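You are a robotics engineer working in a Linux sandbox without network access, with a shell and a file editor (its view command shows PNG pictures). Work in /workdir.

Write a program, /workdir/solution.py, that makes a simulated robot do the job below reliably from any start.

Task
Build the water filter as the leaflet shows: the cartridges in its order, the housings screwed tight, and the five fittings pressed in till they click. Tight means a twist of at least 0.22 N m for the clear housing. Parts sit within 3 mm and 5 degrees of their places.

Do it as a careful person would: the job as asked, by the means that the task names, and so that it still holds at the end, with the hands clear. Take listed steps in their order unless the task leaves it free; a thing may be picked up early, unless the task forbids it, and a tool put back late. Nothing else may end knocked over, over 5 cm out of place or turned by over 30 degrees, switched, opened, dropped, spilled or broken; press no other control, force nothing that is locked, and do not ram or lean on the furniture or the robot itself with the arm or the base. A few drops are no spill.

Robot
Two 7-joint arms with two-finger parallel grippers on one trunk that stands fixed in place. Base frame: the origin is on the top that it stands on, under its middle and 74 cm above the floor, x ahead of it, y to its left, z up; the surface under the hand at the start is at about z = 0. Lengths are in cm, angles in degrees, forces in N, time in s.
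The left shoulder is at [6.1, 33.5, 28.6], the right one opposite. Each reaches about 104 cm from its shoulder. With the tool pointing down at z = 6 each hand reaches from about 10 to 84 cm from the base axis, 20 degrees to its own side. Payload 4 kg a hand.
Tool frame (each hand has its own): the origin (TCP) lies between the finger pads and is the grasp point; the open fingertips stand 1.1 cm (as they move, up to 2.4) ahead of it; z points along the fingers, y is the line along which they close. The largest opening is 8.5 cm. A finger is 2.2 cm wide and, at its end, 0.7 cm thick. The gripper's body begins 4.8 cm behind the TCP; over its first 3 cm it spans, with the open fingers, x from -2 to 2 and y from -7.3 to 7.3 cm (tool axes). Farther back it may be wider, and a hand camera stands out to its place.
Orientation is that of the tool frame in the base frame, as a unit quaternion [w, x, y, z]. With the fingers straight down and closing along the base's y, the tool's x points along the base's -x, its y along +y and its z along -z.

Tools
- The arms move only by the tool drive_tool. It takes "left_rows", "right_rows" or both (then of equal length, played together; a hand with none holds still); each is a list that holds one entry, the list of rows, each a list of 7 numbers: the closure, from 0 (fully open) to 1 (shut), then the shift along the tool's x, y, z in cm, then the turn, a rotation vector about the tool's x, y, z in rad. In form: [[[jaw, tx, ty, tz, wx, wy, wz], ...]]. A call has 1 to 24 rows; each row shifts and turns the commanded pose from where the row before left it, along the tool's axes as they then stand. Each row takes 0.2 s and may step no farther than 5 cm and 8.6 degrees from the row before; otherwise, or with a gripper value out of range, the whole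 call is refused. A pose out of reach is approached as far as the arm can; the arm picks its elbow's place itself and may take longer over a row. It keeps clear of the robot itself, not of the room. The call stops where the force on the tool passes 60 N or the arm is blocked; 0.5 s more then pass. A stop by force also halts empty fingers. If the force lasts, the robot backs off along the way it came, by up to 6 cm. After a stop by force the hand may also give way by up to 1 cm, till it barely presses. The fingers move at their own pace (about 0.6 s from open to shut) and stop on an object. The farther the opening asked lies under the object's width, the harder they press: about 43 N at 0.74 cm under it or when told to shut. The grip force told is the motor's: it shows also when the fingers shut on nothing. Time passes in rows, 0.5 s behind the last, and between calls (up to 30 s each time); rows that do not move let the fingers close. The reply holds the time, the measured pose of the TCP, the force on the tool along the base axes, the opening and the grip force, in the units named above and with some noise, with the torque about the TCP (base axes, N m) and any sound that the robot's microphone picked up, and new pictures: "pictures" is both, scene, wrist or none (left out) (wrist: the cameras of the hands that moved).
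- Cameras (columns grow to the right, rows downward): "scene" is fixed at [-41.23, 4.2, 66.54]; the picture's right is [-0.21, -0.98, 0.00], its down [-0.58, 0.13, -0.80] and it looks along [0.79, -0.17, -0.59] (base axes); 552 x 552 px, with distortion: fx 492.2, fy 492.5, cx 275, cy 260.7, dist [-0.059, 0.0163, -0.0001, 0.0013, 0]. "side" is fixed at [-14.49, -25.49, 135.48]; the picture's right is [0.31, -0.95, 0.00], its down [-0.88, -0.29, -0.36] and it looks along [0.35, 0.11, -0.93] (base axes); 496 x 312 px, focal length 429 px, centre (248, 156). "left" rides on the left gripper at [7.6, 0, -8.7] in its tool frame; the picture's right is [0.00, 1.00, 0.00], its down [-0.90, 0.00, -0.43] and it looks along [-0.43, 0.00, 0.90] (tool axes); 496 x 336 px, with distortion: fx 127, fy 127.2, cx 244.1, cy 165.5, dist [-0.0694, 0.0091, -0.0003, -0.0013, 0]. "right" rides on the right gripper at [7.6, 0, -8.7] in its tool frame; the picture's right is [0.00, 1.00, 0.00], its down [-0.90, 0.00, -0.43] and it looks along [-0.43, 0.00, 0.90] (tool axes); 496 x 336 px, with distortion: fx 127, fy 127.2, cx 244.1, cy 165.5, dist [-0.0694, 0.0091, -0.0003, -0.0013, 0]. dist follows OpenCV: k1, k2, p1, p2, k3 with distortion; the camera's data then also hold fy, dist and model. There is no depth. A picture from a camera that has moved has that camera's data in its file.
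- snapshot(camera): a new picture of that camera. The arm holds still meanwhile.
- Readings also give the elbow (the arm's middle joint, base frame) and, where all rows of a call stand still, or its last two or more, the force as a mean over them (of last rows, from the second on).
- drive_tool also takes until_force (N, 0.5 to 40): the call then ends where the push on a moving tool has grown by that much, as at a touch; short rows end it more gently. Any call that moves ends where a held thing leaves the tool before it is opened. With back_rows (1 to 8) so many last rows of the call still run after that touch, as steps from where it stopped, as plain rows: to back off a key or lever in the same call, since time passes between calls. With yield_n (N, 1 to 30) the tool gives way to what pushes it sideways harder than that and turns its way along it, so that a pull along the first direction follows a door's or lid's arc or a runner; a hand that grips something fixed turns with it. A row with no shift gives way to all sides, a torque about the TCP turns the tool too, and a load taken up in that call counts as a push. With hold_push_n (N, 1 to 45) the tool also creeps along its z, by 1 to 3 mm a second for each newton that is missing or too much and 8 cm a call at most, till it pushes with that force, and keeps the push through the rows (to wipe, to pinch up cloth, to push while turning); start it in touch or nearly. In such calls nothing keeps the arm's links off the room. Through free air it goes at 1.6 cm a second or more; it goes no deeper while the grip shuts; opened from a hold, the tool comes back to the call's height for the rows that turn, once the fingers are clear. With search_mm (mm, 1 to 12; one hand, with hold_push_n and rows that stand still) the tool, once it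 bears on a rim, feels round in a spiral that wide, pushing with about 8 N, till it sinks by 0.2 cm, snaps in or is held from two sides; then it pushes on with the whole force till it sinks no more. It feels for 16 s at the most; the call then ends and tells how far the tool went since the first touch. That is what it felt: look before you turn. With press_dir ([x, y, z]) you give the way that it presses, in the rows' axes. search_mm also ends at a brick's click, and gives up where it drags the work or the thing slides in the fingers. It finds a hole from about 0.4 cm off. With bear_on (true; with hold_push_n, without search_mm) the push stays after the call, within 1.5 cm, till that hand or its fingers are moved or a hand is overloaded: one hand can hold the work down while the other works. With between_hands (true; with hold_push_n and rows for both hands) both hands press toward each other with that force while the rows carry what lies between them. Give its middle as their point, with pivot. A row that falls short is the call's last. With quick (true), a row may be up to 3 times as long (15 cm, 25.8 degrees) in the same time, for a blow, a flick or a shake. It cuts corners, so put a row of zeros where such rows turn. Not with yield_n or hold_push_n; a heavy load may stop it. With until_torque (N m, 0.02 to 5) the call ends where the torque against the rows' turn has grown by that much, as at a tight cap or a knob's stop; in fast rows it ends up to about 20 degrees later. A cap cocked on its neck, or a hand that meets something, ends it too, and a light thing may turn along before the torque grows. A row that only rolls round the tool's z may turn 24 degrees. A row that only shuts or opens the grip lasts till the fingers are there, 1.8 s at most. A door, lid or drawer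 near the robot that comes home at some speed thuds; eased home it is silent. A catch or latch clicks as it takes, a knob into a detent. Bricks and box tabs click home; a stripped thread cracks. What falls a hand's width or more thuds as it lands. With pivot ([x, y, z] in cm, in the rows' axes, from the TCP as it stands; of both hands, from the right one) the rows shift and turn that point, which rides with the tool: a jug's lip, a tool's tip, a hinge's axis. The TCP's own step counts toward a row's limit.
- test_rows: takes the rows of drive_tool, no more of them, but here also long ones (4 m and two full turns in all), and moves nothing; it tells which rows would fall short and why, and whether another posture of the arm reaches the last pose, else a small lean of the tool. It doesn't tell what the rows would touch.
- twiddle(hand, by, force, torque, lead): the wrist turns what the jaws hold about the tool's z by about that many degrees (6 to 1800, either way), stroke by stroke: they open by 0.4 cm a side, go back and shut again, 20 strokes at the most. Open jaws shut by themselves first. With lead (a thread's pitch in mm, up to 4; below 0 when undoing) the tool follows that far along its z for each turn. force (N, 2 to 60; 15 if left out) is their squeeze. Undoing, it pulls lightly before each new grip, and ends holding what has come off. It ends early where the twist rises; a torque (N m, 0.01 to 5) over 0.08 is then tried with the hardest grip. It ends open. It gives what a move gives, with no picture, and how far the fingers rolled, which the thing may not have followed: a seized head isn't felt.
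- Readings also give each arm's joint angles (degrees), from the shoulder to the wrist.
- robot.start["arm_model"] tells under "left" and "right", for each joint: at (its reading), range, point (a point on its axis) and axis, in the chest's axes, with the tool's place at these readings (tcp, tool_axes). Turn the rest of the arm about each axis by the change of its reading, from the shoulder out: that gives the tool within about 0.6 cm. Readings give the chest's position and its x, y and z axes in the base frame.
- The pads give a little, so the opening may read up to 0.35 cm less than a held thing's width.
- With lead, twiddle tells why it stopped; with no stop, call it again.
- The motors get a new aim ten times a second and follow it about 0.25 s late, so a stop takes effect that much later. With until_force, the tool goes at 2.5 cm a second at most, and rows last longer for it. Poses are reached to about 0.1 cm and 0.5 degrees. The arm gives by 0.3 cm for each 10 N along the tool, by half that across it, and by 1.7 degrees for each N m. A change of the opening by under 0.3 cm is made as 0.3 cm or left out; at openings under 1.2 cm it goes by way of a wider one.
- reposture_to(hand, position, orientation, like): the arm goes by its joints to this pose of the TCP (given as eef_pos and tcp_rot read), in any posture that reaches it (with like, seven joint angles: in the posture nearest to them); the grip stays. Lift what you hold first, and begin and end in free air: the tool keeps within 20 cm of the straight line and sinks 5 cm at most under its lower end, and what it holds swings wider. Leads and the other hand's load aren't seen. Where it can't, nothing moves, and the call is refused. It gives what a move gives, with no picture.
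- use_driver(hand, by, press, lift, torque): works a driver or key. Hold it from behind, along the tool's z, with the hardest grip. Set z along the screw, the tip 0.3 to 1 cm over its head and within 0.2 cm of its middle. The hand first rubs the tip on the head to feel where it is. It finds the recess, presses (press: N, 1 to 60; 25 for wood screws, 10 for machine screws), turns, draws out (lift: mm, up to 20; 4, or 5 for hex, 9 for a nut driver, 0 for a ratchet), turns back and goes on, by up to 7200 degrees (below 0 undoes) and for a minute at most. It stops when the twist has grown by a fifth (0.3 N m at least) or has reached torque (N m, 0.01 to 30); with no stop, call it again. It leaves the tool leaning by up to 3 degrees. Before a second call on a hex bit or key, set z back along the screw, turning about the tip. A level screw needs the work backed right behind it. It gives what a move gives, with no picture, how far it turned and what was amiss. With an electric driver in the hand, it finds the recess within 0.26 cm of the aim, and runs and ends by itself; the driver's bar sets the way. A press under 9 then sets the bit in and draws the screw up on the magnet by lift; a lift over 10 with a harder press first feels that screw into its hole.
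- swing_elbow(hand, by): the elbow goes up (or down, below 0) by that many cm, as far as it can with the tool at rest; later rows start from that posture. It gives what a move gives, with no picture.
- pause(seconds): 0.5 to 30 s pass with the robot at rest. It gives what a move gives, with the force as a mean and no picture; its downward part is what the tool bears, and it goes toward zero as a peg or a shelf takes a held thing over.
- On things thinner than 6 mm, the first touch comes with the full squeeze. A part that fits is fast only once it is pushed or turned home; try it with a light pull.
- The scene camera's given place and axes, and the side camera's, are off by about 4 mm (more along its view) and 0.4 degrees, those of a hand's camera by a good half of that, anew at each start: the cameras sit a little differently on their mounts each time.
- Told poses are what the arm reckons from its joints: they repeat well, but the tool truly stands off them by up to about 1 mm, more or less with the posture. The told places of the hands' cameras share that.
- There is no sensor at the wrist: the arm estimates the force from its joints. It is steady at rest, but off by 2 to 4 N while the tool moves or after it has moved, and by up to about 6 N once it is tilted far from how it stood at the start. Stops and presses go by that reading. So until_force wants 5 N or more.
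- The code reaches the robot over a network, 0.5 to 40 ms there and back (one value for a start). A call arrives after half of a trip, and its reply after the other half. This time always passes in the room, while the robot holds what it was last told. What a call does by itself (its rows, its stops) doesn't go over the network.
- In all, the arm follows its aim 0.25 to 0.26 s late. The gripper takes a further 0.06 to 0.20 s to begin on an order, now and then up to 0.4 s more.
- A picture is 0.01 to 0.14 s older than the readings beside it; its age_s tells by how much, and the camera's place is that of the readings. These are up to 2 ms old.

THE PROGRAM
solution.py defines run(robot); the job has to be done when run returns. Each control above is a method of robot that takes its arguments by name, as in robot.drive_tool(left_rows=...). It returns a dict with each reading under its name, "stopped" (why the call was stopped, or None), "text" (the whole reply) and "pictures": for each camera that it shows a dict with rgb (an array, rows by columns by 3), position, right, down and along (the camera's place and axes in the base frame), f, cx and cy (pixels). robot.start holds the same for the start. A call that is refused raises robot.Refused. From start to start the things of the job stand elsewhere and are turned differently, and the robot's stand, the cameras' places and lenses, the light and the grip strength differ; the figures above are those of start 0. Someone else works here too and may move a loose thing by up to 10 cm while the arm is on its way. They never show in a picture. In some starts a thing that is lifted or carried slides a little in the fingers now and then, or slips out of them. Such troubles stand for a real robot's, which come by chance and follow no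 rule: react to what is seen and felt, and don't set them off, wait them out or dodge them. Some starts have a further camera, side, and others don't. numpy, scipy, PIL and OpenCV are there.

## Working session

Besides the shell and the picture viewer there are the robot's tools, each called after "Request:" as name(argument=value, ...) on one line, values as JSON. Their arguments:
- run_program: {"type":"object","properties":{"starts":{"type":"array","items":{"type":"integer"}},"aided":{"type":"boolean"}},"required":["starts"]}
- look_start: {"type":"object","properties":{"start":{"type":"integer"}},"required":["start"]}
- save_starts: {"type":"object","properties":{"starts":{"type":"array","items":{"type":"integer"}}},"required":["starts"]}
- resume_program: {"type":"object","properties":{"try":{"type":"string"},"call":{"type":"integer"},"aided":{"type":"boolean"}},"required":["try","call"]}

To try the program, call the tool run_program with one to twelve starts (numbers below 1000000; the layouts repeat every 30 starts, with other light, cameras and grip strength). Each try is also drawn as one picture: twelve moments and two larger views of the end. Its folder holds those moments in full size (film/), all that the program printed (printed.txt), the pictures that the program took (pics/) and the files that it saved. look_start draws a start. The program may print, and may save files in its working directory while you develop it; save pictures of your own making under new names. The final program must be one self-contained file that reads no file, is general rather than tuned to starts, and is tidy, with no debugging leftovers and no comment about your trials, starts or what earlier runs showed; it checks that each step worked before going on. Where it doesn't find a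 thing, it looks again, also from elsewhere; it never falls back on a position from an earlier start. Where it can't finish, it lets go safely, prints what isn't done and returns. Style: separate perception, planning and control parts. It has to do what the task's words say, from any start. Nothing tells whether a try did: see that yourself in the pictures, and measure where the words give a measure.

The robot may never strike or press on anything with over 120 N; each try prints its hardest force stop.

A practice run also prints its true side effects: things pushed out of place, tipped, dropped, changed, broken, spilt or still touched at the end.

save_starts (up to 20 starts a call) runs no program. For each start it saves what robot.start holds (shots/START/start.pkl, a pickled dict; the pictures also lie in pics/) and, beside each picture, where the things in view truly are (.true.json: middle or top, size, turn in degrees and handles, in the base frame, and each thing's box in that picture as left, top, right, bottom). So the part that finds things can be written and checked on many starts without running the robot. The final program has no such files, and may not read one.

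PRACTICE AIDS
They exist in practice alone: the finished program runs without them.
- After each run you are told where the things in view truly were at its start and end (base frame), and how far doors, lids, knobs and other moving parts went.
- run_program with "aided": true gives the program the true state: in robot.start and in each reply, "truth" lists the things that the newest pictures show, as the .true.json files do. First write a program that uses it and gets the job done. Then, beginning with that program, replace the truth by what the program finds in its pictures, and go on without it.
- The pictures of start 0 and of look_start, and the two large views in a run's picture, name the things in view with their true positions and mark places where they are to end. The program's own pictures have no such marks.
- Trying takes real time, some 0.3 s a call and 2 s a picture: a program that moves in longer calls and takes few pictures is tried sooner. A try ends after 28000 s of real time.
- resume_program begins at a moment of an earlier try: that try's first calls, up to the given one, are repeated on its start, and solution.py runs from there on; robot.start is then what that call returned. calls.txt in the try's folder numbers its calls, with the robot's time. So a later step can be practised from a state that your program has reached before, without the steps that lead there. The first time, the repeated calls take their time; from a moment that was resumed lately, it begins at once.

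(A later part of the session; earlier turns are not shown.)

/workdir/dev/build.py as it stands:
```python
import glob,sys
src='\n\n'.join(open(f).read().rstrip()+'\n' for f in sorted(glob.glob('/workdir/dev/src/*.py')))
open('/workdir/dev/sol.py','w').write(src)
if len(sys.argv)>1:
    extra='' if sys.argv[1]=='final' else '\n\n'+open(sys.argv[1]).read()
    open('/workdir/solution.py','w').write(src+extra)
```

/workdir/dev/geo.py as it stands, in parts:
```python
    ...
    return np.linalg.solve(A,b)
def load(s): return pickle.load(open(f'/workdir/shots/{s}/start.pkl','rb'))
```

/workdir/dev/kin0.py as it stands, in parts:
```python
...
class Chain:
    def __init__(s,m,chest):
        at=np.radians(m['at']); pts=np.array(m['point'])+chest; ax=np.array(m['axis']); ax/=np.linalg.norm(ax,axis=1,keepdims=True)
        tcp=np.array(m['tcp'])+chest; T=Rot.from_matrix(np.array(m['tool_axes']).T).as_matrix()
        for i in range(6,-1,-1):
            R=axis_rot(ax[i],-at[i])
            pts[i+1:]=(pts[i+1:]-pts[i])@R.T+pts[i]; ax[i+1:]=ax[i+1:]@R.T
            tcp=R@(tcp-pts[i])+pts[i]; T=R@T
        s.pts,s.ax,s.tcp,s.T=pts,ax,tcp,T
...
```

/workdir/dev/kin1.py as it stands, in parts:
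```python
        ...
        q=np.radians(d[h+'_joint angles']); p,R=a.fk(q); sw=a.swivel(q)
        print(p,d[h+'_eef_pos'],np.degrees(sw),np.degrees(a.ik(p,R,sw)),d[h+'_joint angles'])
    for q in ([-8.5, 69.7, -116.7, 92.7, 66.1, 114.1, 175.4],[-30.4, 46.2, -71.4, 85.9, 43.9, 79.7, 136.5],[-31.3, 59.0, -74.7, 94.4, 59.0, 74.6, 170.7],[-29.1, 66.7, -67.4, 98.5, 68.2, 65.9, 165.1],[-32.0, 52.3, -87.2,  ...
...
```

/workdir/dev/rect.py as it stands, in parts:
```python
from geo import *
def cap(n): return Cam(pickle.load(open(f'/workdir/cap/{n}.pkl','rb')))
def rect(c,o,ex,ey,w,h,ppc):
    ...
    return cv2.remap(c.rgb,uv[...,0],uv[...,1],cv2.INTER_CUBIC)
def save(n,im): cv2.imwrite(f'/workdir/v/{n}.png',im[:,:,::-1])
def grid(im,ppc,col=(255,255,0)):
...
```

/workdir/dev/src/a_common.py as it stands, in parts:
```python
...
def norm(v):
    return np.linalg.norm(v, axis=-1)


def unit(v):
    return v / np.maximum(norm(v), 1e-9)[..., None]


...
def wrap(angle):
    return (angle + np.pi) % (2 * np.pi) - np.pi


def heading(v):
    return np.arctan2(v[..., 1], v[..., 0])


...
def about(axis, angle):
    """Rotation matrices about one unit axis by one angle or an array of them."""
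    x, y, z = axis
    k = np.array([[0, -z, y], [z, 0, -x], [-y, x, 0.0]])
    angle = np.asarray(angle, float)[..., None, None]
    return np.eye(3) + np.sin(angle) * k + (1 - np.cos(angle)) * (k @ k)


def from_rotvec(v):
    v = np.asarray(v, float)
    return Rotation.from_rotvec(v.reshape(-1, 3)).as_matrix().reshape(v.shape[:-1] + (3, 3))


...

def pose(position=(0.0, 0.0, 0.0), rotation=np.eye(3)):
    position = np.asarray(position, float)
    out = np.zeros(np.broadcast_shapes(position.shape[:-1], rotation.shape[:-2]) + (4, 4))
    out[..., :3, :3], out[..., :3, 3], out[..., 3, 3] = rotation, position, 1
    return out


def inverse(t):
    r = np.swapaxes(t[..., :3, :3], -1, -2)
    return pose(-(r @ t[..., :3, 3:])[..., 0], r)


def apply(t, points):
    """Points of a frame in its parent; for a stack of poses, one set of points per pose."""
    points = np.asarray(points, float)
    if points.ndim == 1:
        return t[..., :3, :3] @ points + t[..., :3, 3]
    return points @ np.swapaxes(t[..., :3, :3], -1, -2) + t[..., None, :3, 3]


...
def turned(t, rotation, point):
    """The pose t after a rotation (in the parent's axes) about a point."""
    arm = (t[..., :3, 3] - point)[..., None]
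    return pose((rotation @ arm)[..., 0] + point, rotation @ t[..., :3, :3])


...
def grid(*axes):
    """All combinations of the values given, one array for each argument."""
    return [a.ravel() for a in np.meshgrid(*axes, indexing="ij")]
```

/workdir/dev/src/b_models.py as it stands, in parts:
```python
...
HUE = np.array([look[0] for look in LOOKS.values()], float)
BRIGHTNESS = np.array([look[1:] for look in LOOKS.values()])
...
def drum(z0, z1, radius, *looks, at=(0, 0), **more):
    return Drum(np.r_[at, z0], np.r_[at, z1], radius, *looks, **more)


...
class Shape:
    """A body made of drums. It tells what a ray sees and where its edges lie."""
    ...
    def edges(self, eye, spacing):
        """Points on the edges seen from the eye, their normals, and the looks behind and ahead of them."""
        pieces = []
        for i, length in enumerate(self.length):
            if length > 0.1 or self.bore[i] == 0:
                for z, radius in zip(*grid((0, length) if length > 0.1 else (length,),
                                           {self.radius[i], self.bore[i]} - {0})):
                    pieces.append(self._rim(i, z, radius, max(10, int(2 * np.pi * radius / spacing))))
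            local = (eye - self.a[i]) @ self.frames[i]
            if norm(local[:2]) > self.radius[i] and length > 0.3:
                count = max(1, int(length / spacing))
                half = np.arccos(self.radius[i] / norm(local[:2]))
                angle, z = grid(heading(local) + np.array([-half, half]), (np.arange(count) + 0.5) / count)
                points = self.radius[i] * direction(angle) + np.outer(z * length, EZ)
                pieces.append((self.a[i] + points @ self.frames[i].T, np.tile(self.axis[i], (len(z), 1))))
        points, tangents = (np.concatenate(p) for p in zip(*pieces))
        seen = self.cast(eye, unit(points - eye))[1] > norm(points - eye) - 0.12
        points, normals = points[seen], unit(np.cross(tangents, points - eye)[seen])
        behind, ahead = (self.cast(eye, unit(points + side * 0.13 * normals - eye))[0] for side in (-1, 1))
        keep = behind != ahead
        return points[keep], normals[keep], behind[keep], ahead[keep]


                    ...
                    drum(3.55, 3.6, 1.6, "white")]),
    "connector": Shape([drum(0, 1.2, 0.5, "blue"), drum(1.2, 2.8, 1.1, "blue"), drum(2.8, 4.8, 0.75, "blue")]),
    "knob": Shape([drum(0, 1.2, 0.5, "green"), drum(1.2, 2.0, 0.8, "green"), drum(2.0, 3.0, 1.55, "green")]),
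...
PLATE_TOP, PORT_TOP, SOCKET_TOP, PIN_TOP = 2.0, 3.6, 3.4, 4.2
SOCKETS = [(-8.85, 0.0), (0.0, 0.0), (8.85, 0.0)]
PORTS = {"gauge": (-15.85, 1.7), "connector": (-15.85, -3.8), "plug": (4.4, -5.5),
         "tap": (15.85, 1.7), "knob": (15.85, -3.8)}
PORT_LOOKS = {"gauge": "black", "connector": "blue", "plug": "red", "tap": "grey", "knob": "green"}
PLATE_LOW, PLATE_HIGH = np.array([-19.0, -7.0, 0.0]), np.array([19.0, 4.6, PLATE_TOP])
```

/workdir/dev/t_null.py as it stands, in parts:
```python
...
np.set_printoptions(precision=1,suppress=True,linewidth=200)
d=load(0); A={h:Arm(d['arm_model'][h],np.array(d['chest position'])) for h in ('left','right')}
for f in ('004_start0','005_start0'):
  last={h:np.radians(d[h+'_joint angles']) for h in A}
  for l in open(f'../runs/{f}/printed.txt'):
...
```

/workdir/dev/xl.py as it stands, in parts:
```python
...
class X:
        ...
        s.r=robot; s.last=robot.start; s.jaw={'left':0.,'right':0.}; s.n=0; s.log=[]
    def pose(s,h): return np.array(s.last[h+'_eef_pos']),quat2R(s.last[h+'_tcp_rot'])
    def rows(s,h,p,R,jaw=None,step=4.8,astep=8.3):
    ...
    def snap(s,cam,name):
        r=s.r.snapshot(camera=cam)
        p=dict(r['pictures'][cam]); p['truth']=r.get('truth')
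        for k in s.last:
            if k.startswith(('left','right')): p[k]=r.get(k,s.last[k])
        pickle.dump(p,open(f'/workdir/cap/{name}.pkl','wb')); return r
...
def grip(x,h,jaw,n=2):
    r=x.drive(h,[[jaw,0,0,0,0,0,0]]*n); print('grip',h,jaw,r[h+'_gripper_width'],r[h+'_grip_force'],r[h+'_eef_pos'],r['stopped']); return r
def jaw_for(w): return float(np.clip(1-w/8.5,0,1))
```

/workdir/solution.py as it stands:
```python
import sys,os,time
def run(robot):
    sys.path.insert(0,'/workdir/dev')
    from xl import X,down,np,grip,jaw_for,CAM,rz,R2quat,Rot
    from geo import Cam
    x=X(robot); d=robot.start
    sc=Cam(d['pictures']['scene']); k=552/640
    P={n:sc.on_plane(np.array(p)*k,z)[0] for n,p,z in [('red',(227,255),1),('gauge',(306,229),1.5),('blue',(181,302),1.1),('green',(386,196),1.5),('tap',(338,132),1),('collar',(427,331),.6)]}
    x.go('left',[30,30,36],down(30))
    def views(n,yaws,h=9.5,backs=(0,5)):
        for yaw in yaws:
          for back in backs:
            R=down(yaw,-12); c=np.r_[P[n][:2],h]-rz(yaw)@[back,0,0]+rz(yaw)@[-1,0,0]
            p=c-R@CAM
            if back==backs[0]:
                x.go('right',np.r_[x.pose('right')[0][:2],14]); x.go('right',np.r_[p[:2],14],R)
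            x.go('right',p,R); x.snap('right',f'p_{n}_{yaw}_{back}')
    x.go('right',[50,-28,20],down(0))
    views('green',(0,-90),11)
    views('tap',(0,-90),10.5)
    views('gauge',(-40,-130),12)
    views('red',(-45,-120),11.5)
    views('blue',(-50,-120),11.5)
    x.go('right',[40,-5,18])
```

View /workdir/v/parts.png

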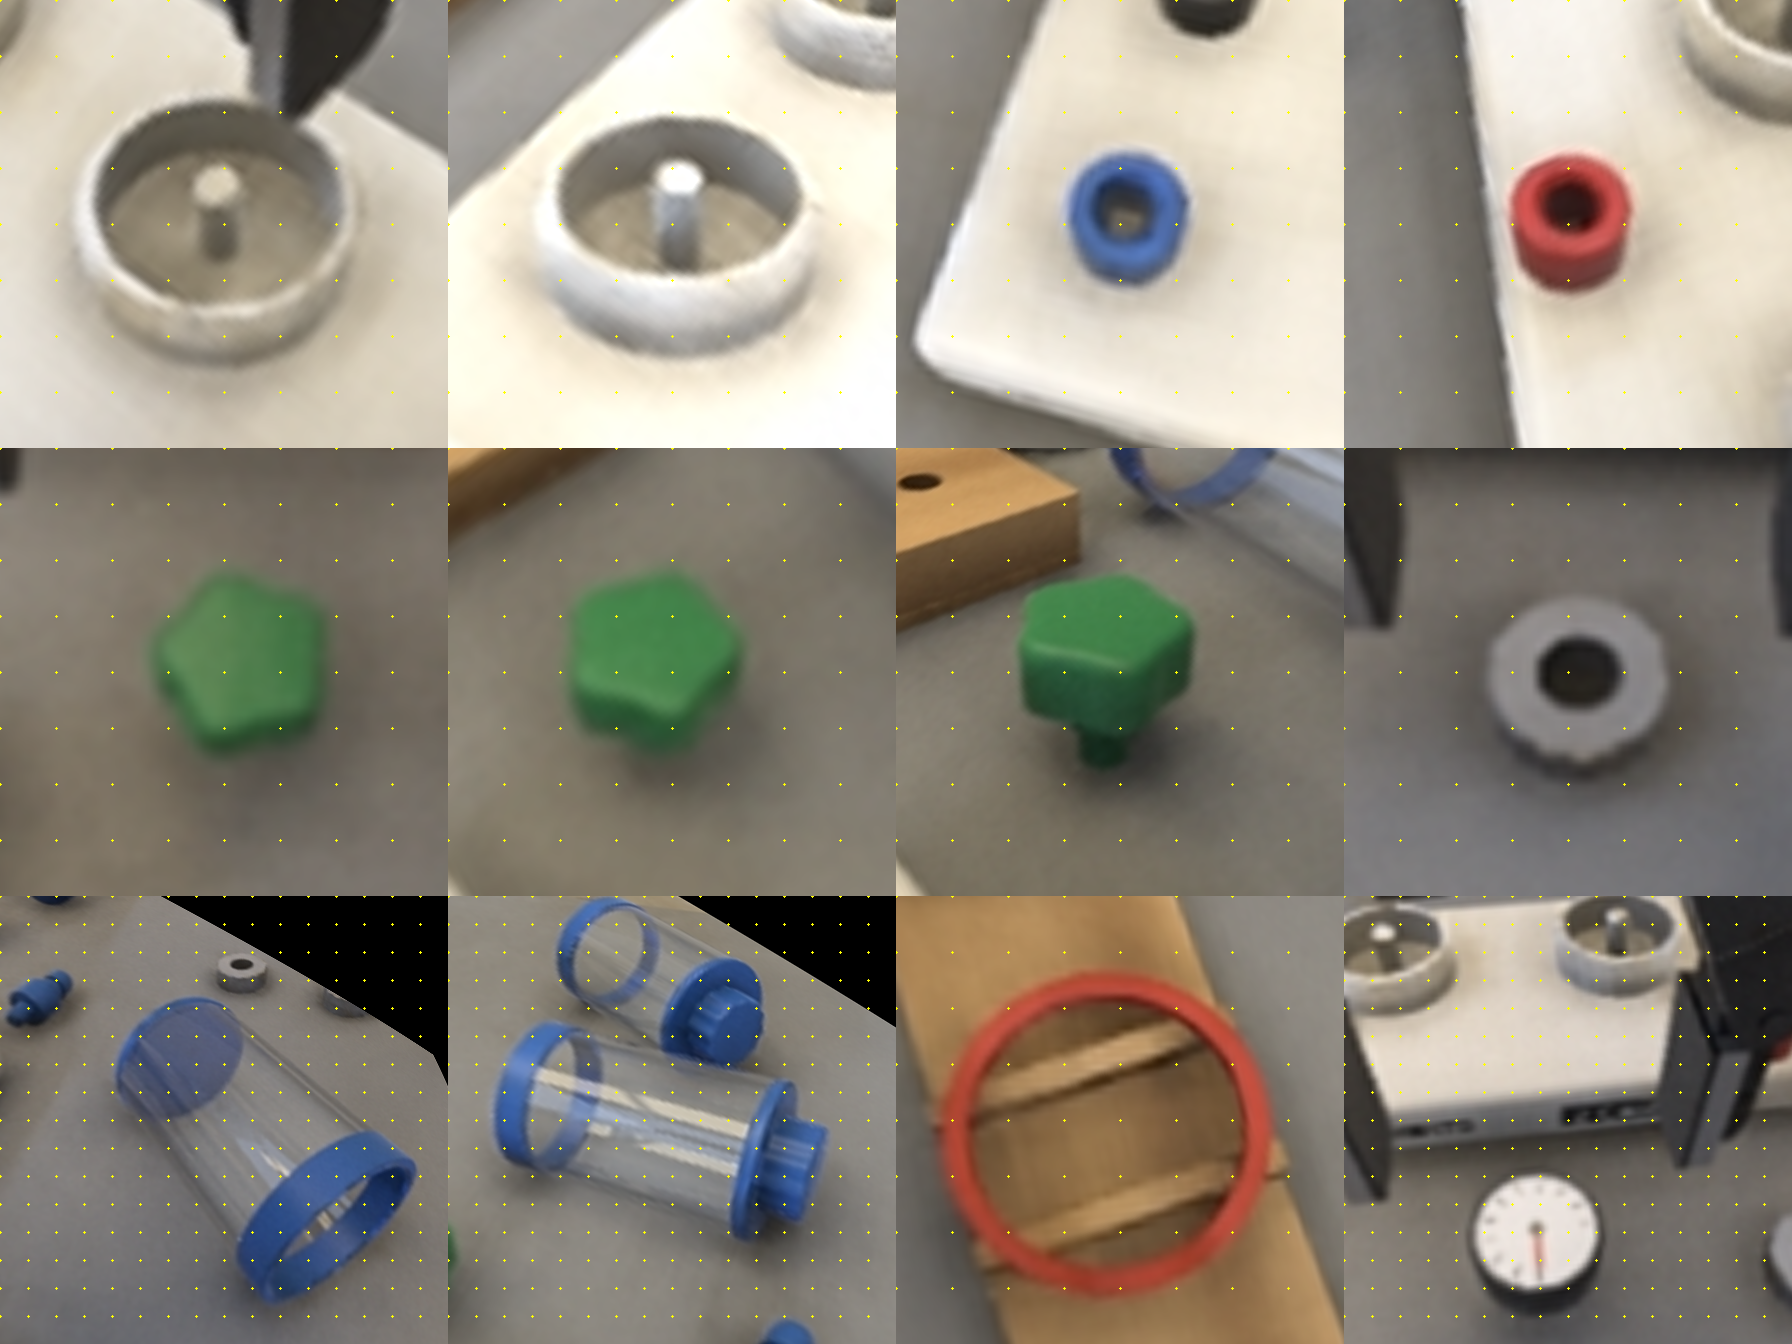

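```bash
cd /workdir/dev; cat > src/c_robot.py <<'EOF'
# The hand, in the tool's frame. Bodies are sets of balls: rows of x, y, z, radius.
FULL_OPENING, PAD_LENGTH, PAD_HALF_WIDTH = 8.5, 3.75, 1.1
CAMERA_AT = np.array([7.6, 0.0, -8.7])


def tip_reach(opening):
    """How far the fingertips stand ahead of the TCP."""
    return np.sqrt(5.7 ** 2 - (3.7 - (FULL_OPENING - opening) / 2) ** 2) - 3.24


def balls(xs, ys, zs, radius):
    points = np.stack(grid(xs, ys, zs), -1)
    return np.c_[points, np.full(len(points), radius)]


def strut(a, b, count, xs, radius):
    return np.concatenate([balls(xs, [y], [z], radius) for y, z in np.linspace(a, b, count)])


def finger_balls(opening):
    face, tip = opening / 2, tip_reach(opening)
    knee, heel = (face + 0.77, tip - 4.45), (face + 2.57, tip - 5.1)
    crank = (1 - opening / FULL_OPENING) * 0.8 - 0.12
    knuckle = (3.06 + 3.17 * np.cos(crank), -8.35 + 3.17 * np.sin(crank))
    one = np.concatenate([
        balls([-0.75, 0, 0.75], [face + 0.36], tip - np.array([0.36, 1.1, 1.85]), 0.36),
        balls([-1.1, 1.1], [face, face + 0.7], [tip], 0.0),
        balls([-0.65, 0.65], [face + 0.68], tip - np.array([2.5, 3.4]), 0.68),
        strut(knee, heel, 3, [-1.25, 0, 1.25], 0.72),
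        strut(heel, knuckle, 5, [-1.25, 0, 1.25], 0.72)[3:],
        strut((1.32, -7.75), knee, 6, [-1.25, 1.25], 0.7)[4:-2]])
    return np.concatenate([one, one * [1, -1, 1, 1]])


PALM = np.concatenate([
    balls([0], [-1, 1], [-6.7], 1.95), balls([0], [-2.6, 0, 2.6], [-8.3], 2.1),
    balls([-1.9, 1.9], [-1.2, 1.2], [-10.7], 1.9), balls([0], [0], [-12.2, -14.5], 4.0),
    balls([-4.4], [-1.3, 1.3], [-9.5, -11.0], 1.5), balls([6.6], [-3.0, 0, 3.0], [-15.6], 2.4)])
CAMERA_BODY = np.array([[8.4, 0, -10.1, 2.1], [5.5, 0, -11.8, 1.2]])


def hand_balls(opening):
    return np.concatenate([finger_balls(opening), PALM, CAMERA_BODY])


def moved(t, body):
    points = apply(t, body[:, :3])
    return np.concatenate([points, np.broadcast_to(body[:, 3:], points.shape[:-1] + (1,))], -1)


MAST = np.concatenate([
    balls([-1.5, 1.5], [-1.5, 1.5], [2.5], 4.2), balls([-8, -4, 0, 3, 5.2], [-1, 1], [8.0], 2.6),
    np.c_[np.linspace((0, 0, 11), (-8, 0, 95), 22), np.full(22, 2.8)]])


class Arm:
    """Kinematics of one arm. All methods take stacks of joint vectors or poses."""

    LINKS = ((1, 0.0, 6.0), (2, 0.2, 5.2), (2, 0.38, 4.9), (2, 0.56, 4.9), (2, 0.76, 5.0), (3, 0.0, 6.6),
             (4, 0.28, 4.9), (4, 0.5, 4.4), (4, 0.73, 4.3), (5, 0.0, 5.6), (6, 0.2, 4.2), (6, 0.34, 4.0),
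             (6, 0.46, 4.0))

    def __init__(self, model, chest):
        self.limits = np.radians(model["range"])
        self.points, self.axes = np.array(model["point"]) + chest, unit(np.array(model["axis"]))
        self.tool = pose(np.array(model["tcp"]) + chest,
                         Rotation.from_matrix(np.array(model["tool_axes"]).T).as_matrix())
        for i in range(6, -1, -1):
            back = about(self.axes[i], -np.radians(model["at"][i]))
            self.points[i:] = (self.points[i:] - self.points[i]) @ back.T + self.points[i]
            self.axes[i:] = self.axes[i:] @ back.T
            self.tool = turned(self.tool, back, self.points[i])
        self.shoulder = self.points[1]
        self.upper, self.fore, self.hand = np.diff(np.r_[self.points[1::2, 2], self.tool[2, 3]])
        self.column = balls(self.points[:1, 0], self.points[:1, 1], [2, 7, 12, 17, 22], 5.2)
        self.radii = np.array([link[2] for link in self.LINKS])

    def _chain(self, q):
        rotation, shift = np.eye(3), np.zeros(3)
        points, axes = [], []
        for i in range(7):
            points.append(np.broadcast_to(rotation @ self.points[i] + shift, q.shape[:-1] + (3,)))
            rotation = rotation @ about(self.axes[i], q[..., i])
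            shift = points[-1] - rotation @ self.points[i]
            axes.append(rotation @ self.axes[i])
        return np.stack(points, -2), np.stack(axes, -2), pose(shift, rotation) @ self.tool

    def forward(self, q):
        return self._chain(q)[2]

    def link_balls(self, q):
        points, _, tool = self._chain(q)
        stops = [points[..., 1, :], points[..., 3, :], points[..., 5, :], tool[..., :3, 3]]
        centres = np.stack([stops[(j - 1) // 2] * (1 - f) + stops[(j + 1) // 2] * f for j, f, _ in self.LINKS], -2)
        return np.concatenate([centres, np.broadcast_to(self.radii[:, None], centres.shape[:-1] + (1,))], -1)

    def body(self, q, opening):
        return np.concatenate([self.link_balls(q), moved(self.forward(q), hand_balls(opening))], -2)

    def follow(self, q, target, rounds=2):
        """The joints that reach the target with the least motion, as the robot picks them, and the miss."""
        for _ in range(rounds):
            points, axes, tool = self._chain(q)
            e = target[..., :3, :3] @ np.swapaxes(tool[..., :3, :3], -1, -2)
            error = np.concatenate([(target - tool)[..., :3, 3] / 30,
                                    (e[..., [2, 0, 1], [1, 2, 0]] - e[..., [1, 2, 0], [2, 0, 1]]) / 2], -1)
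            jt = np.concatenate([np.cross(axes, tool[..., None, :3, 3] - points) / 30, axes], -1)
            gram = np.swapaxes(jt, -1, -2) @ jt + 1e-3 * np.eye(6)
            q = q + (jt @ np.linalg.solve(gram, error[..., None]))[..., 0]
        return q, norm(error) * 30

    def wrist(self, tool):
        return tool[..., :3, 3] - self.hand * tool[..., :3, 2]

    def _elbow_axes(self, wrist):
        line = unit(wrist - self.shoulder)
        up = unit(EZ - line * line[..., 2:])
        return line, up, np.cross(up, line)

    def swivel(self, q):
        """How far the elbow is swung from its highest place about the line from shoulder to wrist."""
        points = self._chain(q)[0]
        _, up, side = self._elbow_axes(points[..., 5, :])
        elbow = points[..., 3, :] - self.shoulder
        return np.arctan2(dot(elbow, side), dot(elbow, up))

    def solve(self, tool, swivel, back_shoulder=False, back_wrist=False):
        """Joints for a tool pose and a swivel, good to a degree or two."""
        def angles(m, flip):
            a = np.stack([np.arctan2(m[..., 1, 2], m[..., 0, 2]), np.arccos(np.clip(m[..., 2, 2], -1, 1)),
                          np.arctan2(m[..., 2, 1], -m[..., 2, 0])], -1)
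            return a * [1, -1, 1] + [np.pi, 0, np.pi] if flip else a

        wrist = self.wrist(tool)
        line, up, side = self._elbow_axes(wrist)
        bend = np.arccos(np.clip((norm(wrist - self.shoulder) ** 2 - self.upper ** 2 - self.fore ** 2)
                                 / (2 * self.upper * self.fore), -1, 1))
        out = np.cos(swivel)[..., None] * up + np.sin(swivel)[..., None] * side
        rise = np.arctan2(self.fore * np.sin(bend), self.upper + self.fore * np.cos(bend))[..., None]
        z, y = np.cos(rise) * line + np.sin(rise) * out, np.cross(out, line)
        upper = np.stack([np.cross(y, z), y, z], -1)
        rest = np.swapaxes(upper @ about(EY, bend), -1, -2) @ tool[..., :3, :3] @ self.tool[:3, :3].T
        q = np.concatenate([angles(upper, back_shoulder), np.broadcast_to(bend, z.shape[:-1])[..., None],
                            angles(rest, back_wrist)], -1)
        return wrap(q * np.sign(self.axes.sum(1)))

    def spare(self, q):
        """The least angle left to a joint's limit; the stretched elbow counts as a limit too."""
        room = np.minimum(q - self.limits[:, 0], self.limits[:, 1] - q)
        return np.minimum(room.min(-1), q[..., 3] - 14 * DEG)
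EOF
cat > src/d_perception.py <<'EOF'
# ======================================================================================
# Perception
# ======================================================================================

def ramp(x, low, high):
    return np.clip((x - low) / (high - low), 0, 1)


def sample(image, pixels):
    flat = np.clip(pixels, -9, 9999).reshape(1, -1, 2).astype(np.float32)
    if not flat.size:
        return np.zeros(pixels.shape[:-1] + image.shape[2:], np.float32)
    chunks = [cv2.remap(image, flat[:, i:i + 30000], None, cv2.INTER_LINEAR, borderMode=cv2.BORDER_REPLICATE)[0]
              for i in range(0, flat.shape[1], 30000)]
    return np.concatenate(chunks).reshape(pixels.shape[:-1] + image.shape[2:])


class View:
    """A picture with its camera, its colours measured against the bench and the robot masked out."""

    def __init__(self, picture, blockers, bench, camera=None):
        self.camera = camera
        axes = np.array([picture["right"], picture["down"], picture["along"]]).T
        self.told = self.frame = pose(picture["position"], Rotation.from_matrix(axes).as_matrix())
        self.focal = np.array([picture["f"], picture.get("fy", picture["f"])])
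        self.centre = np.array([picture["cx"], picture["cy"]])
        self.dist = np.array(picture.get("dist", np.zeros(5)), float)
        rgb = picture["rgb"].astype(np.float32)
        self.size = np.array(rgb.shape[1::-1])
        self.depth = self._depth_of(blockers)
        grey = sample(rgb, self.project(bench)[self.sees(bench)])
        self.colour = rgb / np.maximum(np.median(grey if len(grey) > 30 else rgb.reshape(-1, 3), 0), 20)
        self.features = {}

    @property
    def eye(self):
        return self.frame[:3, 3]

    def project(self, points):
        local = (points - self.eye) @ self.frame[:3, :3]
        z = np.maximum(local[..., 2], 0.25 * norm(local[..., :2]) + 1e-6)
        x, y = local[..., 0] / z, local[..., 1] / z
        k1, k2, p1, p2, k3 = self.dist
        r2 = x * x + y * y
        held = np.minimum(r2, 1.6 * dot(self.size / self.focal, self.size / self.focal) / 4)
        gain = 1 + held * (k1 + held * (k2 + held * k3))
        return np.stack([x * gain + 2 * p1 * x * y + p2 * (r2 + 2 * x * x),
                         y * gain + p1 * (r2 + 2 * y * y) + 2 * p2 * x * y], -1) * self.focal + self.centre

    def rays(self, pixels):
        flat = cv2.undistortPointsIter(((pixels - self.centre) / self.focal).reshape(-1, 1, 2), np.eye(3),
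                                       self.dist, None, None, (cv2.TERM_CRITERIA_COUNT, 15, 0))[:, 0]
        return unit(np.c_[flat, np.ones(len(flat))]) @ self.frame[:3, :3].T

    def _depth_of(self, blockers):
        width, height = (self.size + 2) // 3
        rows, columns = grid(np.arange(height) * 3.0 + 1, np.arange(width) * 3.0 + 1)
        rays = self.rays(np.c_[columns, rows]).astype(np.float32)
        depth = np.full(len(rays), 999, np.float32)
        for *centre, radius in blockers:
            line = np.array(centre) - self.eye
            if norm(line) > radius + 0.3:
                hit = rays @ unit(line).astype(np.float32) > np.sqrt(1 - (radius / norm(line)) ** 2)
                depth[hit] = np.minimum(depth[hit], norm(line))
        return cv2.erode(depth.reshape(height, width), np.ones((3, 3), np.uint8))

    def sees(self, points, pixels=None):
        pixels = self.project(points) if pixels is None else pixels
        inside = ((pixels > 2) & (pixels < self.size - 3)).all(-1)
        cell = (np.clip(pixels, 0, self.size - 1) / 3).astype(int)
        return inside & (norm(points - self.eye) < self.depth[cell[..., 1], cell[..., 0]])

    def scale(self, points):
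        """Pixels to the cm at these points."""
        return self.focal[0] / np.maximum(norm(points - self.eye), 1)

    def feature(self, name):
        """A map of how much each pixel looks like one thing: 0 to 1, or -1 to 1 for light against dark."""
        if name not in self.features:
            self.features[name] = self._feature(name).astype(np.float32)
        return self.features[name]

    def _feature(self, name):
        r, g, b = np.moveaxis(self.colour, -1, 0)
        light = (r + g + b) / 3
        soft = light + 0.25
        if name == "red":
            return ramp(np.minimum(r - 2 * g + b, r - b) / soft, 0.12, 0.5)
        if name == "green":
            return ramp((g - np.maximum(r, b)) / soft, 0.05, 0.25)
        if name == "blue":
            return ramp(np.minimum(b - r, 3 * (b - g)) / soft, 0.18, 0.45)
        if name == "warm":
            return ramp((r - b) / soft, 0.25, 0.5) * (1 - self.feature("red"))
        plain = 1 - ramp(np.ptp(self.colour, axis=-1) / soft, 0.22, 0.45)
        if name == "white":
            return ramp(light, 1.15, 1.45) * plain
        if name == "black":
            return ramp(light, 0.72, 0.48) * plain
        if name == "dial":
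            return self.feature("white") - self.feature("black")
        around = cv2.medianBlur(np.clip(light * 100, 0, 255).astype(np.uint8), 25) / np.float32(100)
        contrast = (light - around) / (around + 0.1) * plain
        if name == "relief":
            return np.clip(contrast / np.where(contrast > 0, 0.25, 0.5), -1, 1)
        return ramp(np.maximum(contrast, -0.5 * contrast), 0.12, 0.4)


def measure_edges(shape, at, view, reach):
    """For each edge point of the shape: its place, pixels per cm of motion, the offset found and its strength."""
    spacing = np.clip(2.5 / view.scale(at[:3, 3]), 0.25, 0.9)
    points, normals, behind, ahead = shape.edges(apply(inverse(at), view.eye), spacing)
    points, normals = apply(at, points), normals @ at[:3, :3].T
    seen = view.sees(points)
    points, normals, behind, ahead = points[seen], normals[seen], behind[seen], ahead[seen]
    pixels = view.project(points)
    along = unit(view.project(points + 0.01 * np.cross(normals, unit(points - view.eye))) - pixels)
    across = along[:, ::-1] * [1, -1]
    rate = dot(view.project(points + 0.01 * normals) - pixels, across) / 0.01
    across *= np.sign(rate)[:, None]
    steps = np.arange(-reach - 1.25, reach + 1.3, 0.5)
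    line = pixels[:, None] + steps[:, None] * across[:, None]
    profile = sum(sample(view.colour, line + side * along[:, None]) for side in (-0.7, 0, 0.7)) / 3
    change = profile[:, 3:] - profile[:, :-3]
    steps = steps[:-3] + 0.75
    hue = HUE[ahead] - HUE[behind]
    level = BRIGHTNESS[ahead] - BRIGHTNESS[behind]
    sign = np.where((level > 0).all(1), 1, 0) - np.where((level < 0).all(1), 1, 0)
    light = np.where(sign[:, None] == 0, np.abs(change.mean(-1)), sign[:, None] * change.mean(-1))
    response = np.maximum(np.where(norm(hue)[:, None] > 0.2, dot(change, unit(hue)[:, None]), light), 0)
    left, middle, right = response[:, :-2], response[:, 1:-1], response[:, 2:]
    merit = np.sqrt(middle) * np.exp(-(steps[1:-1] / reach) ** 2) * ((middle >= left) & (middle >= right))
    best = np.arange(len(points)), merit.argmax(1)
    left, middle, right = left[best], middle[best], right[best]
    offset = steps[1:-1][best[1]] + np.clip(0.25 * (right - left) / (2 * middle - left - right + 1e-6), -0.3, 0.3)
    strength = ramp(middle, 0.02, 0.12) * (merit[best] > 0) * np.where((norm(hue) > 0.2) | (sign != 0), 1, 0.6)
    return points, normals * np.abs(rate)[:, None], offset, strength


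def motion_rows(points, gradients, frame):
    """How each edge point's offset grows with a shift along and a turn about the frame's axes."""
    axes = frame[:3, :3]
    return np.c_[gradients @ axes, np.cross(points - frame[:3, 3], gradients) @ axes]


def nudge(frame, step):
    return frame @ pose(step[:3], from_rotvec(step[3:])) @ inverse(frame)


def robust_step(rows, offsets, weights, slack, spent, reach):
    """Least squares with outliers weighed down; slack is how far each unknown is expected to go."""
    prior = np.diag(1 / np.square(slack))
    step = np.zeros(rows.shape[1])
    for width in (reach, 0.6 * reach, 0.35 * reach, 0.25 * reach):
        w = weights / (1 + ((offsets - rows @ step) / width) ** 2) ** 2
        step = np.linalg.solve(rows.T @ (rows * w[:, None]) + prior, rows.T @ (w * offsets) - prior @ spent)
    return step


def fit(shape, at, views, slack, axes=np.eye(3), pivot=None, reaches=(4, 3, 2, 1.5)):
    """Moves a shape until its edges lie on those of the pictures. Gives the pose and the share of edges met."""
    frame = pose(apply(at, shape.hull.mean(0)) if pivot is None else pivot, axes)
    spent, support = np.zeros(6), 0.0
    for reach in reaches:
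        points, gradients, offsets, strengths = (
            np.concatenate(x) for x in zip(*(measure_edges(shape, at, view, reach) for view in views)))
        if len(points) < 8:
            return at, 0.0
        rows = motion_rows(points, gradients, frame)
        step = robust_step(rows, offsets, strengths, np.maximum(slack, 1e-4), spent, reach)
        motion = nudge(frame, step)
        at, frame, spent = motion @ at, pose(apply(motion, frame[:3, 3]), axes), spent + step
        support = float(np.mean(strengths * np.exp(-((offsets - rows @ step) / 0.8) ** 2)))
    return at, support


def calibrate(shape, at, views, mounts):
    """Finds the manifold's pose and how each hand camera sits on its mount, from views all round it."""
    names = list(mounts)
    slack = np.r_[[5, 5, 0.03, 1e-4, 1e-4, 1], np.tile([0.15] * 3 + [0.003] * 3, len(names))]
    spent = np.zeros(len(slack))
    for reach in (4, 3, 2, 1.5, 1.5):
        blocks = []
        for view in views:
            view.frame = view.told @ mounts[view.camera]
            points, gradients, offsets, strengths = measure_edges(shape, at, view, reach)
            rows = np.zeros((len(points), len(slack)))
            first = 6 + 6 * names.index(view.camera)
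            rows[:, :6] = motion_rows(points, gradients, at)
            rows[:, first:first + 6] = -motion_rows(points, gradients, view.frame)
            blocks.append((rows, offsets, 0.3 * strengths))
        step = robust_step(*(np.concatenate(x) for x in zip(*blocks)), slack, spent, reach)
        spent += step
        at = nudge(at, step[:6]) @ at
        for name, part in zip(names, step[6:].reshape(-1, 6)):
            mounts[name] = mounts[name] @ nudge(np.eye(4), part)
    for view in views:
        view.frame = view.told @ mounts[view.camera]
    return at


class Plan:
    """The pictures laid flat over a patch of the bench, height by height."""

    def __init__(self, views, low, high, cell):
        self.views, self.low, self.cell = views, np.array(low, float), cell
        xs, ys = (np.arange(a, b, cell) for a, b in zip(low, high))
        self.points = np.stack(np.meshgrid(xs, ys, [0.0], indexing="ij"), -1)[:, :, 0].astype(np.float32)
        self.maps, self.layers = {}, {}

    def _maps(self, z):
        if z not in self.maps:
            points = self.points + np.float32(z * EZ)
            self.maps[z] = []
            for view in self.views:
                pixels = view.project(points)
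                line = points - view.eye
                weight = view.sees(points, pixels) * (view.scale(points) * line[..., 2] / norm(line)) ** 2
                self.maps[z].append((cv2.convertMaps(np.clip(pixels, -9, 9999).astype(np.float32), None,
                                                     cv2.CV_16SC2), weight.astype(np.float16)))
        return self.maps[z]

    def coverage(self, z=0.0):
        return sum(weight.astype(np.float32) for _, weight in self._maps(z))

    def layer(self, feature, z):
        if (feature, z) not in self.layers:
            total = sum(cv2.remap(view.feature(feature), *maps, cv2.INTER_LINEAR) * weight
                        for view, (maps, weight) in zip(self.views, self._maps(z)))
            self.layers[feature, z] = total / (self.coverage(z) + 0.3)
        return self.layers[feature, z]

    def match(self, template, angle=0.0):
        """The score of a template (feature, height, points, weights)... turned by an angle, at each cell."""
        score = np.zeros(self.points.shape[:2], np.float32)
        for feature, z, points, weights in template:
            cells = np.rint(points @ about(EZ, angle)[:2, :2].T / self.cell).astype(int)
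            half = np.abs(cells).max()
            kernel = np.zeros((2 * half + 1,) * 2, np.float32)
            np.add.at(kernel, tuple((cells + half).T), weights)
            score += cv2.filter2D(self.layer(feature, z), -1, kernel, borderType=cv2.BORDER_CONSTANT)
        return score

    def best(self, template, angles):
        scores = np.full(self.points.shape[:2], -9, np.float32)
        chosen = np.zeros_like(scores)
        for angle in angles:
            score = self.match(template, angle)
            chosen[score > scores] = angle
            scores = np.maximum(score, scores)
        return scores, chosen

    def peaks(self, scores, count, apart, least):
        scores, found = scores.copy(), []
        while len(found) < count and scores.max() > least:
            cell = np.unravel_index(scores.argmax(), scores.shape)
            found.append(cell)
            scores[norm(self.points - self.points[cell]) < apart] = -9
        return found


def patch(feature, z, points, weight):
    points = np.asarray(points, float).reshape(-1, 2)
    return feature, z, points, np.full(len(points), weight / len(points))


def box_points(low, high, step):
    return np.stack(grid(*(np.arange(a + step / 2, b, step) for a, b in zip(low[:2], high[:2]))), -1)


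def frame_points(low, high, width, step):
    points = box_points(low[:2] - width, high[:2] + width, step)
    return points[((points < low[:2]) | (points > high[:2])).any(1)]


def manifold_shape(sockets=True, ports=tuple(PORTS)):
    drums = [drum(PLATE_TOP, PORT_TOP, 1.05, PORT_LOOKS[name], at=PORTS[name], bore=0.56, inside="black")
             for name in ports if name != "tap"]
    if "tap" in ports:
        drums.append(drum(PLATE_TOP, PORT_TOP, 1.05, "none", at=PORTS["tap"], bore=0.56, inside="black"))
    for at in SOCKETS if sockets else ():
        drums += [drum(PLATE_TOP, SOCKET_TOP, 2.45, "none", at=at, bore=2.17, inside="soot"),
                  drum(PLATE_TOP, PLATE_TOP + 0.01, 2.17, "soot", at=at),
                  drum(PLATE_TOP, PIN_TOP, 0.39, "soot", "white", at=at)]
    return Shape(drums)


def find_manifold(views):
    """The white plate with its coloured ports. Gives its pose and a score of up to about 1."""
    plan = Plan(views, (-15, -75), (85, 75), 0.8)
    spot = box_points((-0.8, -0.8), (0.8, 0.8), 0.8)
    template = [patch("white", PLATE_TOP, box_points(PLATE_LOW, PLATE_HIGH, 0.8), 0.8),
                patch("white", PLATE_TOP, frame_points(PLATE_LOW, PLATE_HIGH, 3, 0.8), -0.8)]
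    template += [patch(PORT_LOOKS[name], 3.0, spot + PORTS[name], 0.2) for name in ("plug", "knob", "connector")]
    scores, angles = plan.best(template, np.arange(0, 360, 3) * DEG)
    cell = np.unravel_index(scores.argmax(), scores.shape)
    at = pose(plan.points[cell], about(EZ, angles[cell]))
    at, _ = fit(manifold_shape(), at, views, [2, 2, 0, 0, 0, 0.05], reaches=(4, 3, 2))
    return at, float(scores[cell])
EOF
sed -i 's/{self.radius\[i\], self.bore\[i\]} - {0})):/sorted({self.radius[i], self.bore[i]} - {0}))):/' src/b_models.py
python3 build.py; cat > tv.py <<'EOF'
import pickle,numpy as np,cv2,time,json,glob
import sol
from sol import *
np.set_printoptions(precision=2,suppress=True,linewidth=200)
def load(s): return pickle.load(open(f'/workdir/shots/{s}/start.pkl','rb'))
D0=load(0)
ARMS={h:Arm(D0['arm_model'][h],np.array(D0['chest position'])) for h in HANDS}
BENCH0=np.c_[box_points((0,-50),(56,50),2.),np.zeros(28*50)]
def toolpose(d,h):
    q=d[h+'_tcp_rot']; return pose(d[h+'_eef_pos'],Rotation.from_quat([*q[1:],q[0]]).as_matrix())
def blockers(d,cam):
    out=[MAST]
    for h in HANDS:
        q=np.radians(d[h+'_joint angles']); w=min(8.5,d[h+'_gripper_width'])
        hb=hand_balls(w) if h!=cam else np.concatenate([finger_balls(w),PALM])
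        out+=[ARMS[h].column,ARMS[h].link_balls(q),moved(toolpose(d,h),hb)]
    return np.concatenate(out)
def startviews(s):
    d=load(s); return {c:View(p,blockers(d,c),BENCH0,c) for c,p in d['pictures'].items()}
def capview(n,cam):
    d=pickle.load(open(f'/workdir/cap/{n}.pkl','rb')); return View(d,blockers(d,cam),BENCH0,cam)
def show(v,k=1,gain=120):
    return np.ascontiguousarray(cv2.resize(np.clip(v.colour*gain,0,255).astype(np.uint8),None,fx=k,fy=k,interpolation=cv2.INTER_CUBIC))
def masked(v,k=1):
    im=show(v,k); m=cv2.resize((v.depth<900).astype(np.uint8),None,fx=3*k,fy=3*k,interpolation=cv2.INTER_NEAREST)[:im.shape[0],:im.shape[1]]>0
    im[m]=im[m]*0.6+np.array([0,90,0]); return im
def draw(im,v,shape,at,k=1,col=(255,255,0),o=(0,0)):
    p=apply(at,shape.edges(apply(inverse(at),v.eye),0.25)[0])
    for q in (v.project(p[v.sees(p)])-o+.5)*k-.5: cv2.circle(im,(int(round(q[0])),int(round(q[1]))),0 if k<4 else 1,col,-1)
    return im
def crop(v,shape,at,size=400,pad=1.3,extra=()):
    px=v.project(apply(at,shape.hull)); c=(px.max(0)+px.min(0))/2; r=min(np.ptp(px,axis=0).max()/2*pad+3,200); k=size/(2*r); o=c-r
    im=cv2.warpAffine(np.clip(v.colour*120,0,255).astype(np.uint8),np.array([[k,0,(-o[0]+.5)*k-.5],[0,k,(-o[1]+.5)*k-.5]]),(size,size),flags=cv2.INTER_CUBIC)
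    for a,col in extra: draw(im,v,shape,a,k,col,o)
    return draw(im,v,shape,at,k,o=o)
def save(n,im): cv2.imwrite(f'/workdir/v/{n}.png',im[:,:,::-1])
def sheet(n,ims,cols):
    H=max(i.shape[0] for i in ims); W=max(i.shape[1] for i in ims)
    ims=[np.pad(i,((0,H-i.shape[0]),(0,W-i.shape[1]),(0,0))) for i in ims]
    ims=ims+[ims[0]*0]*(-len(ims)%cols)
    save(n,np.vstack([np.hstack(ims[i:i+cols]) for i in range(0,len(ims),cols)]))
def label(im,t,y=16): cv2.putText(im,t,(3,y),0,.5,(0,0,0),3); cv2.putText(im,t,(3,y),0,.5,(255,255,0),1); return im
def truth(s):
    th={}
    for f in glob.glob(f'/workdir/shots/{s%30}/pics/*.true.json'):
        for t in json.load(open(f))['things']: th[(t['name'],tuple(t['centre']))]=t
    return list(th.values())
EOF
python3 -c "
from tv import *
ims=[masked(capview(n,'right')) for n in ('jaw8.5','jaw5','jaw2')]
for s,c in ((0,'scene'),(3,'scene'),(10,'scene'),(0,'side'),(10,'side'),(14,'side')):
  ims.append(masked(startviews(s)[c]))
ims=ims[3:6]+ims[:3]+ims[6:]
ims=[i[:440] for i in ims]
sheet('mask',ims,3)
M={}
for s in range(30):
  t=time.time(); vs=startviews(s); t1=time.time(); at,sc=find_manifold(list(vs.values())); M[s]=at
  print(s,at[:2,3],'%.1f %.2f'%(heading(at[:3,0])/DEG,sc),'%.1f %.1f'%(t1-t,time.time()-t1))
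pickle.dump(M,open('manif.pkl','wb'))
"
```

```text
0 [ 32.84 -13.57] -45.9 0.80 0.1 0.9
1 [ 32.66 -13.85] -45.1 0.89 0.1 0.9
2 [23.37 16.82] -90.2 0.98 0.1 0.9
3 [28.16  2.17] -90.3 0.75 0.1 0.9
4 [28.3  11.99] -90.1 0.97 0.1 0.9
5 [28.09 -8.25] -90.2 0.90 0.1 0.9
6 [ 32.75 -14.05] -45.7 0.80 0.1 0.9
7 [27.98 21.3 ] -90.4 0.76 0.1 0.9
8 [ 28.91 -18.  ] -90.2 1.03 0.1 0.8
9 [28.66 21.77] -90.2 0.93 0.1 0.8
10 [28.15  1.48] -89.9 1.00 0.1 0.8
11 [28.21 12.13] -90.1 0.90 0.1 0.8
12 [28.14 12.01] -90.1 0.95 0.1 0.8
13 [ 33.18 -13.89] -45.4 0.88 0.1 0.8
14 [28.08 12.14] -90.3 1.01 0.1 0.8
15 [23.3  11.73] -90.4 0.99 0.1 0.9
16 [28.21 21.91] -90.2 0.83 0.1 0.9
17 [ 28.27 -17.77] -90.6 1.00 0.1 0.9
18 [28.19 21.3 ] -90.6 1.04 0.1 0.9
19 [28.02  2.31] -90.5 0.97 0.1 0.9
20 [28.16 12.28] -89.8 1.06 0.1 0.9
21 [28.13  1.5 ] -90.8 0.96 0.1 0.9
22 [28.49  1.7 ] -90.0 0.98 0.1 0.9
23 [28.47  1.63] -90.1 0.88 0.1 0.9
24 [22.98 -3.32] -90.4 0.93 0.1 0.9
25 [28.45  8.63] -90.5 0.79 0.1 0.9
26 [28.17 12.07] -90.7 0.95 0.1 0.9
27 [18.38  0.13] -45.4 1.03 0.1 0.9
28 [27.65  1.1 ] -90.2 0.87 0.1 0.9
29 [28.25  1.58] -90.7 0.96 0.1 0.9
```

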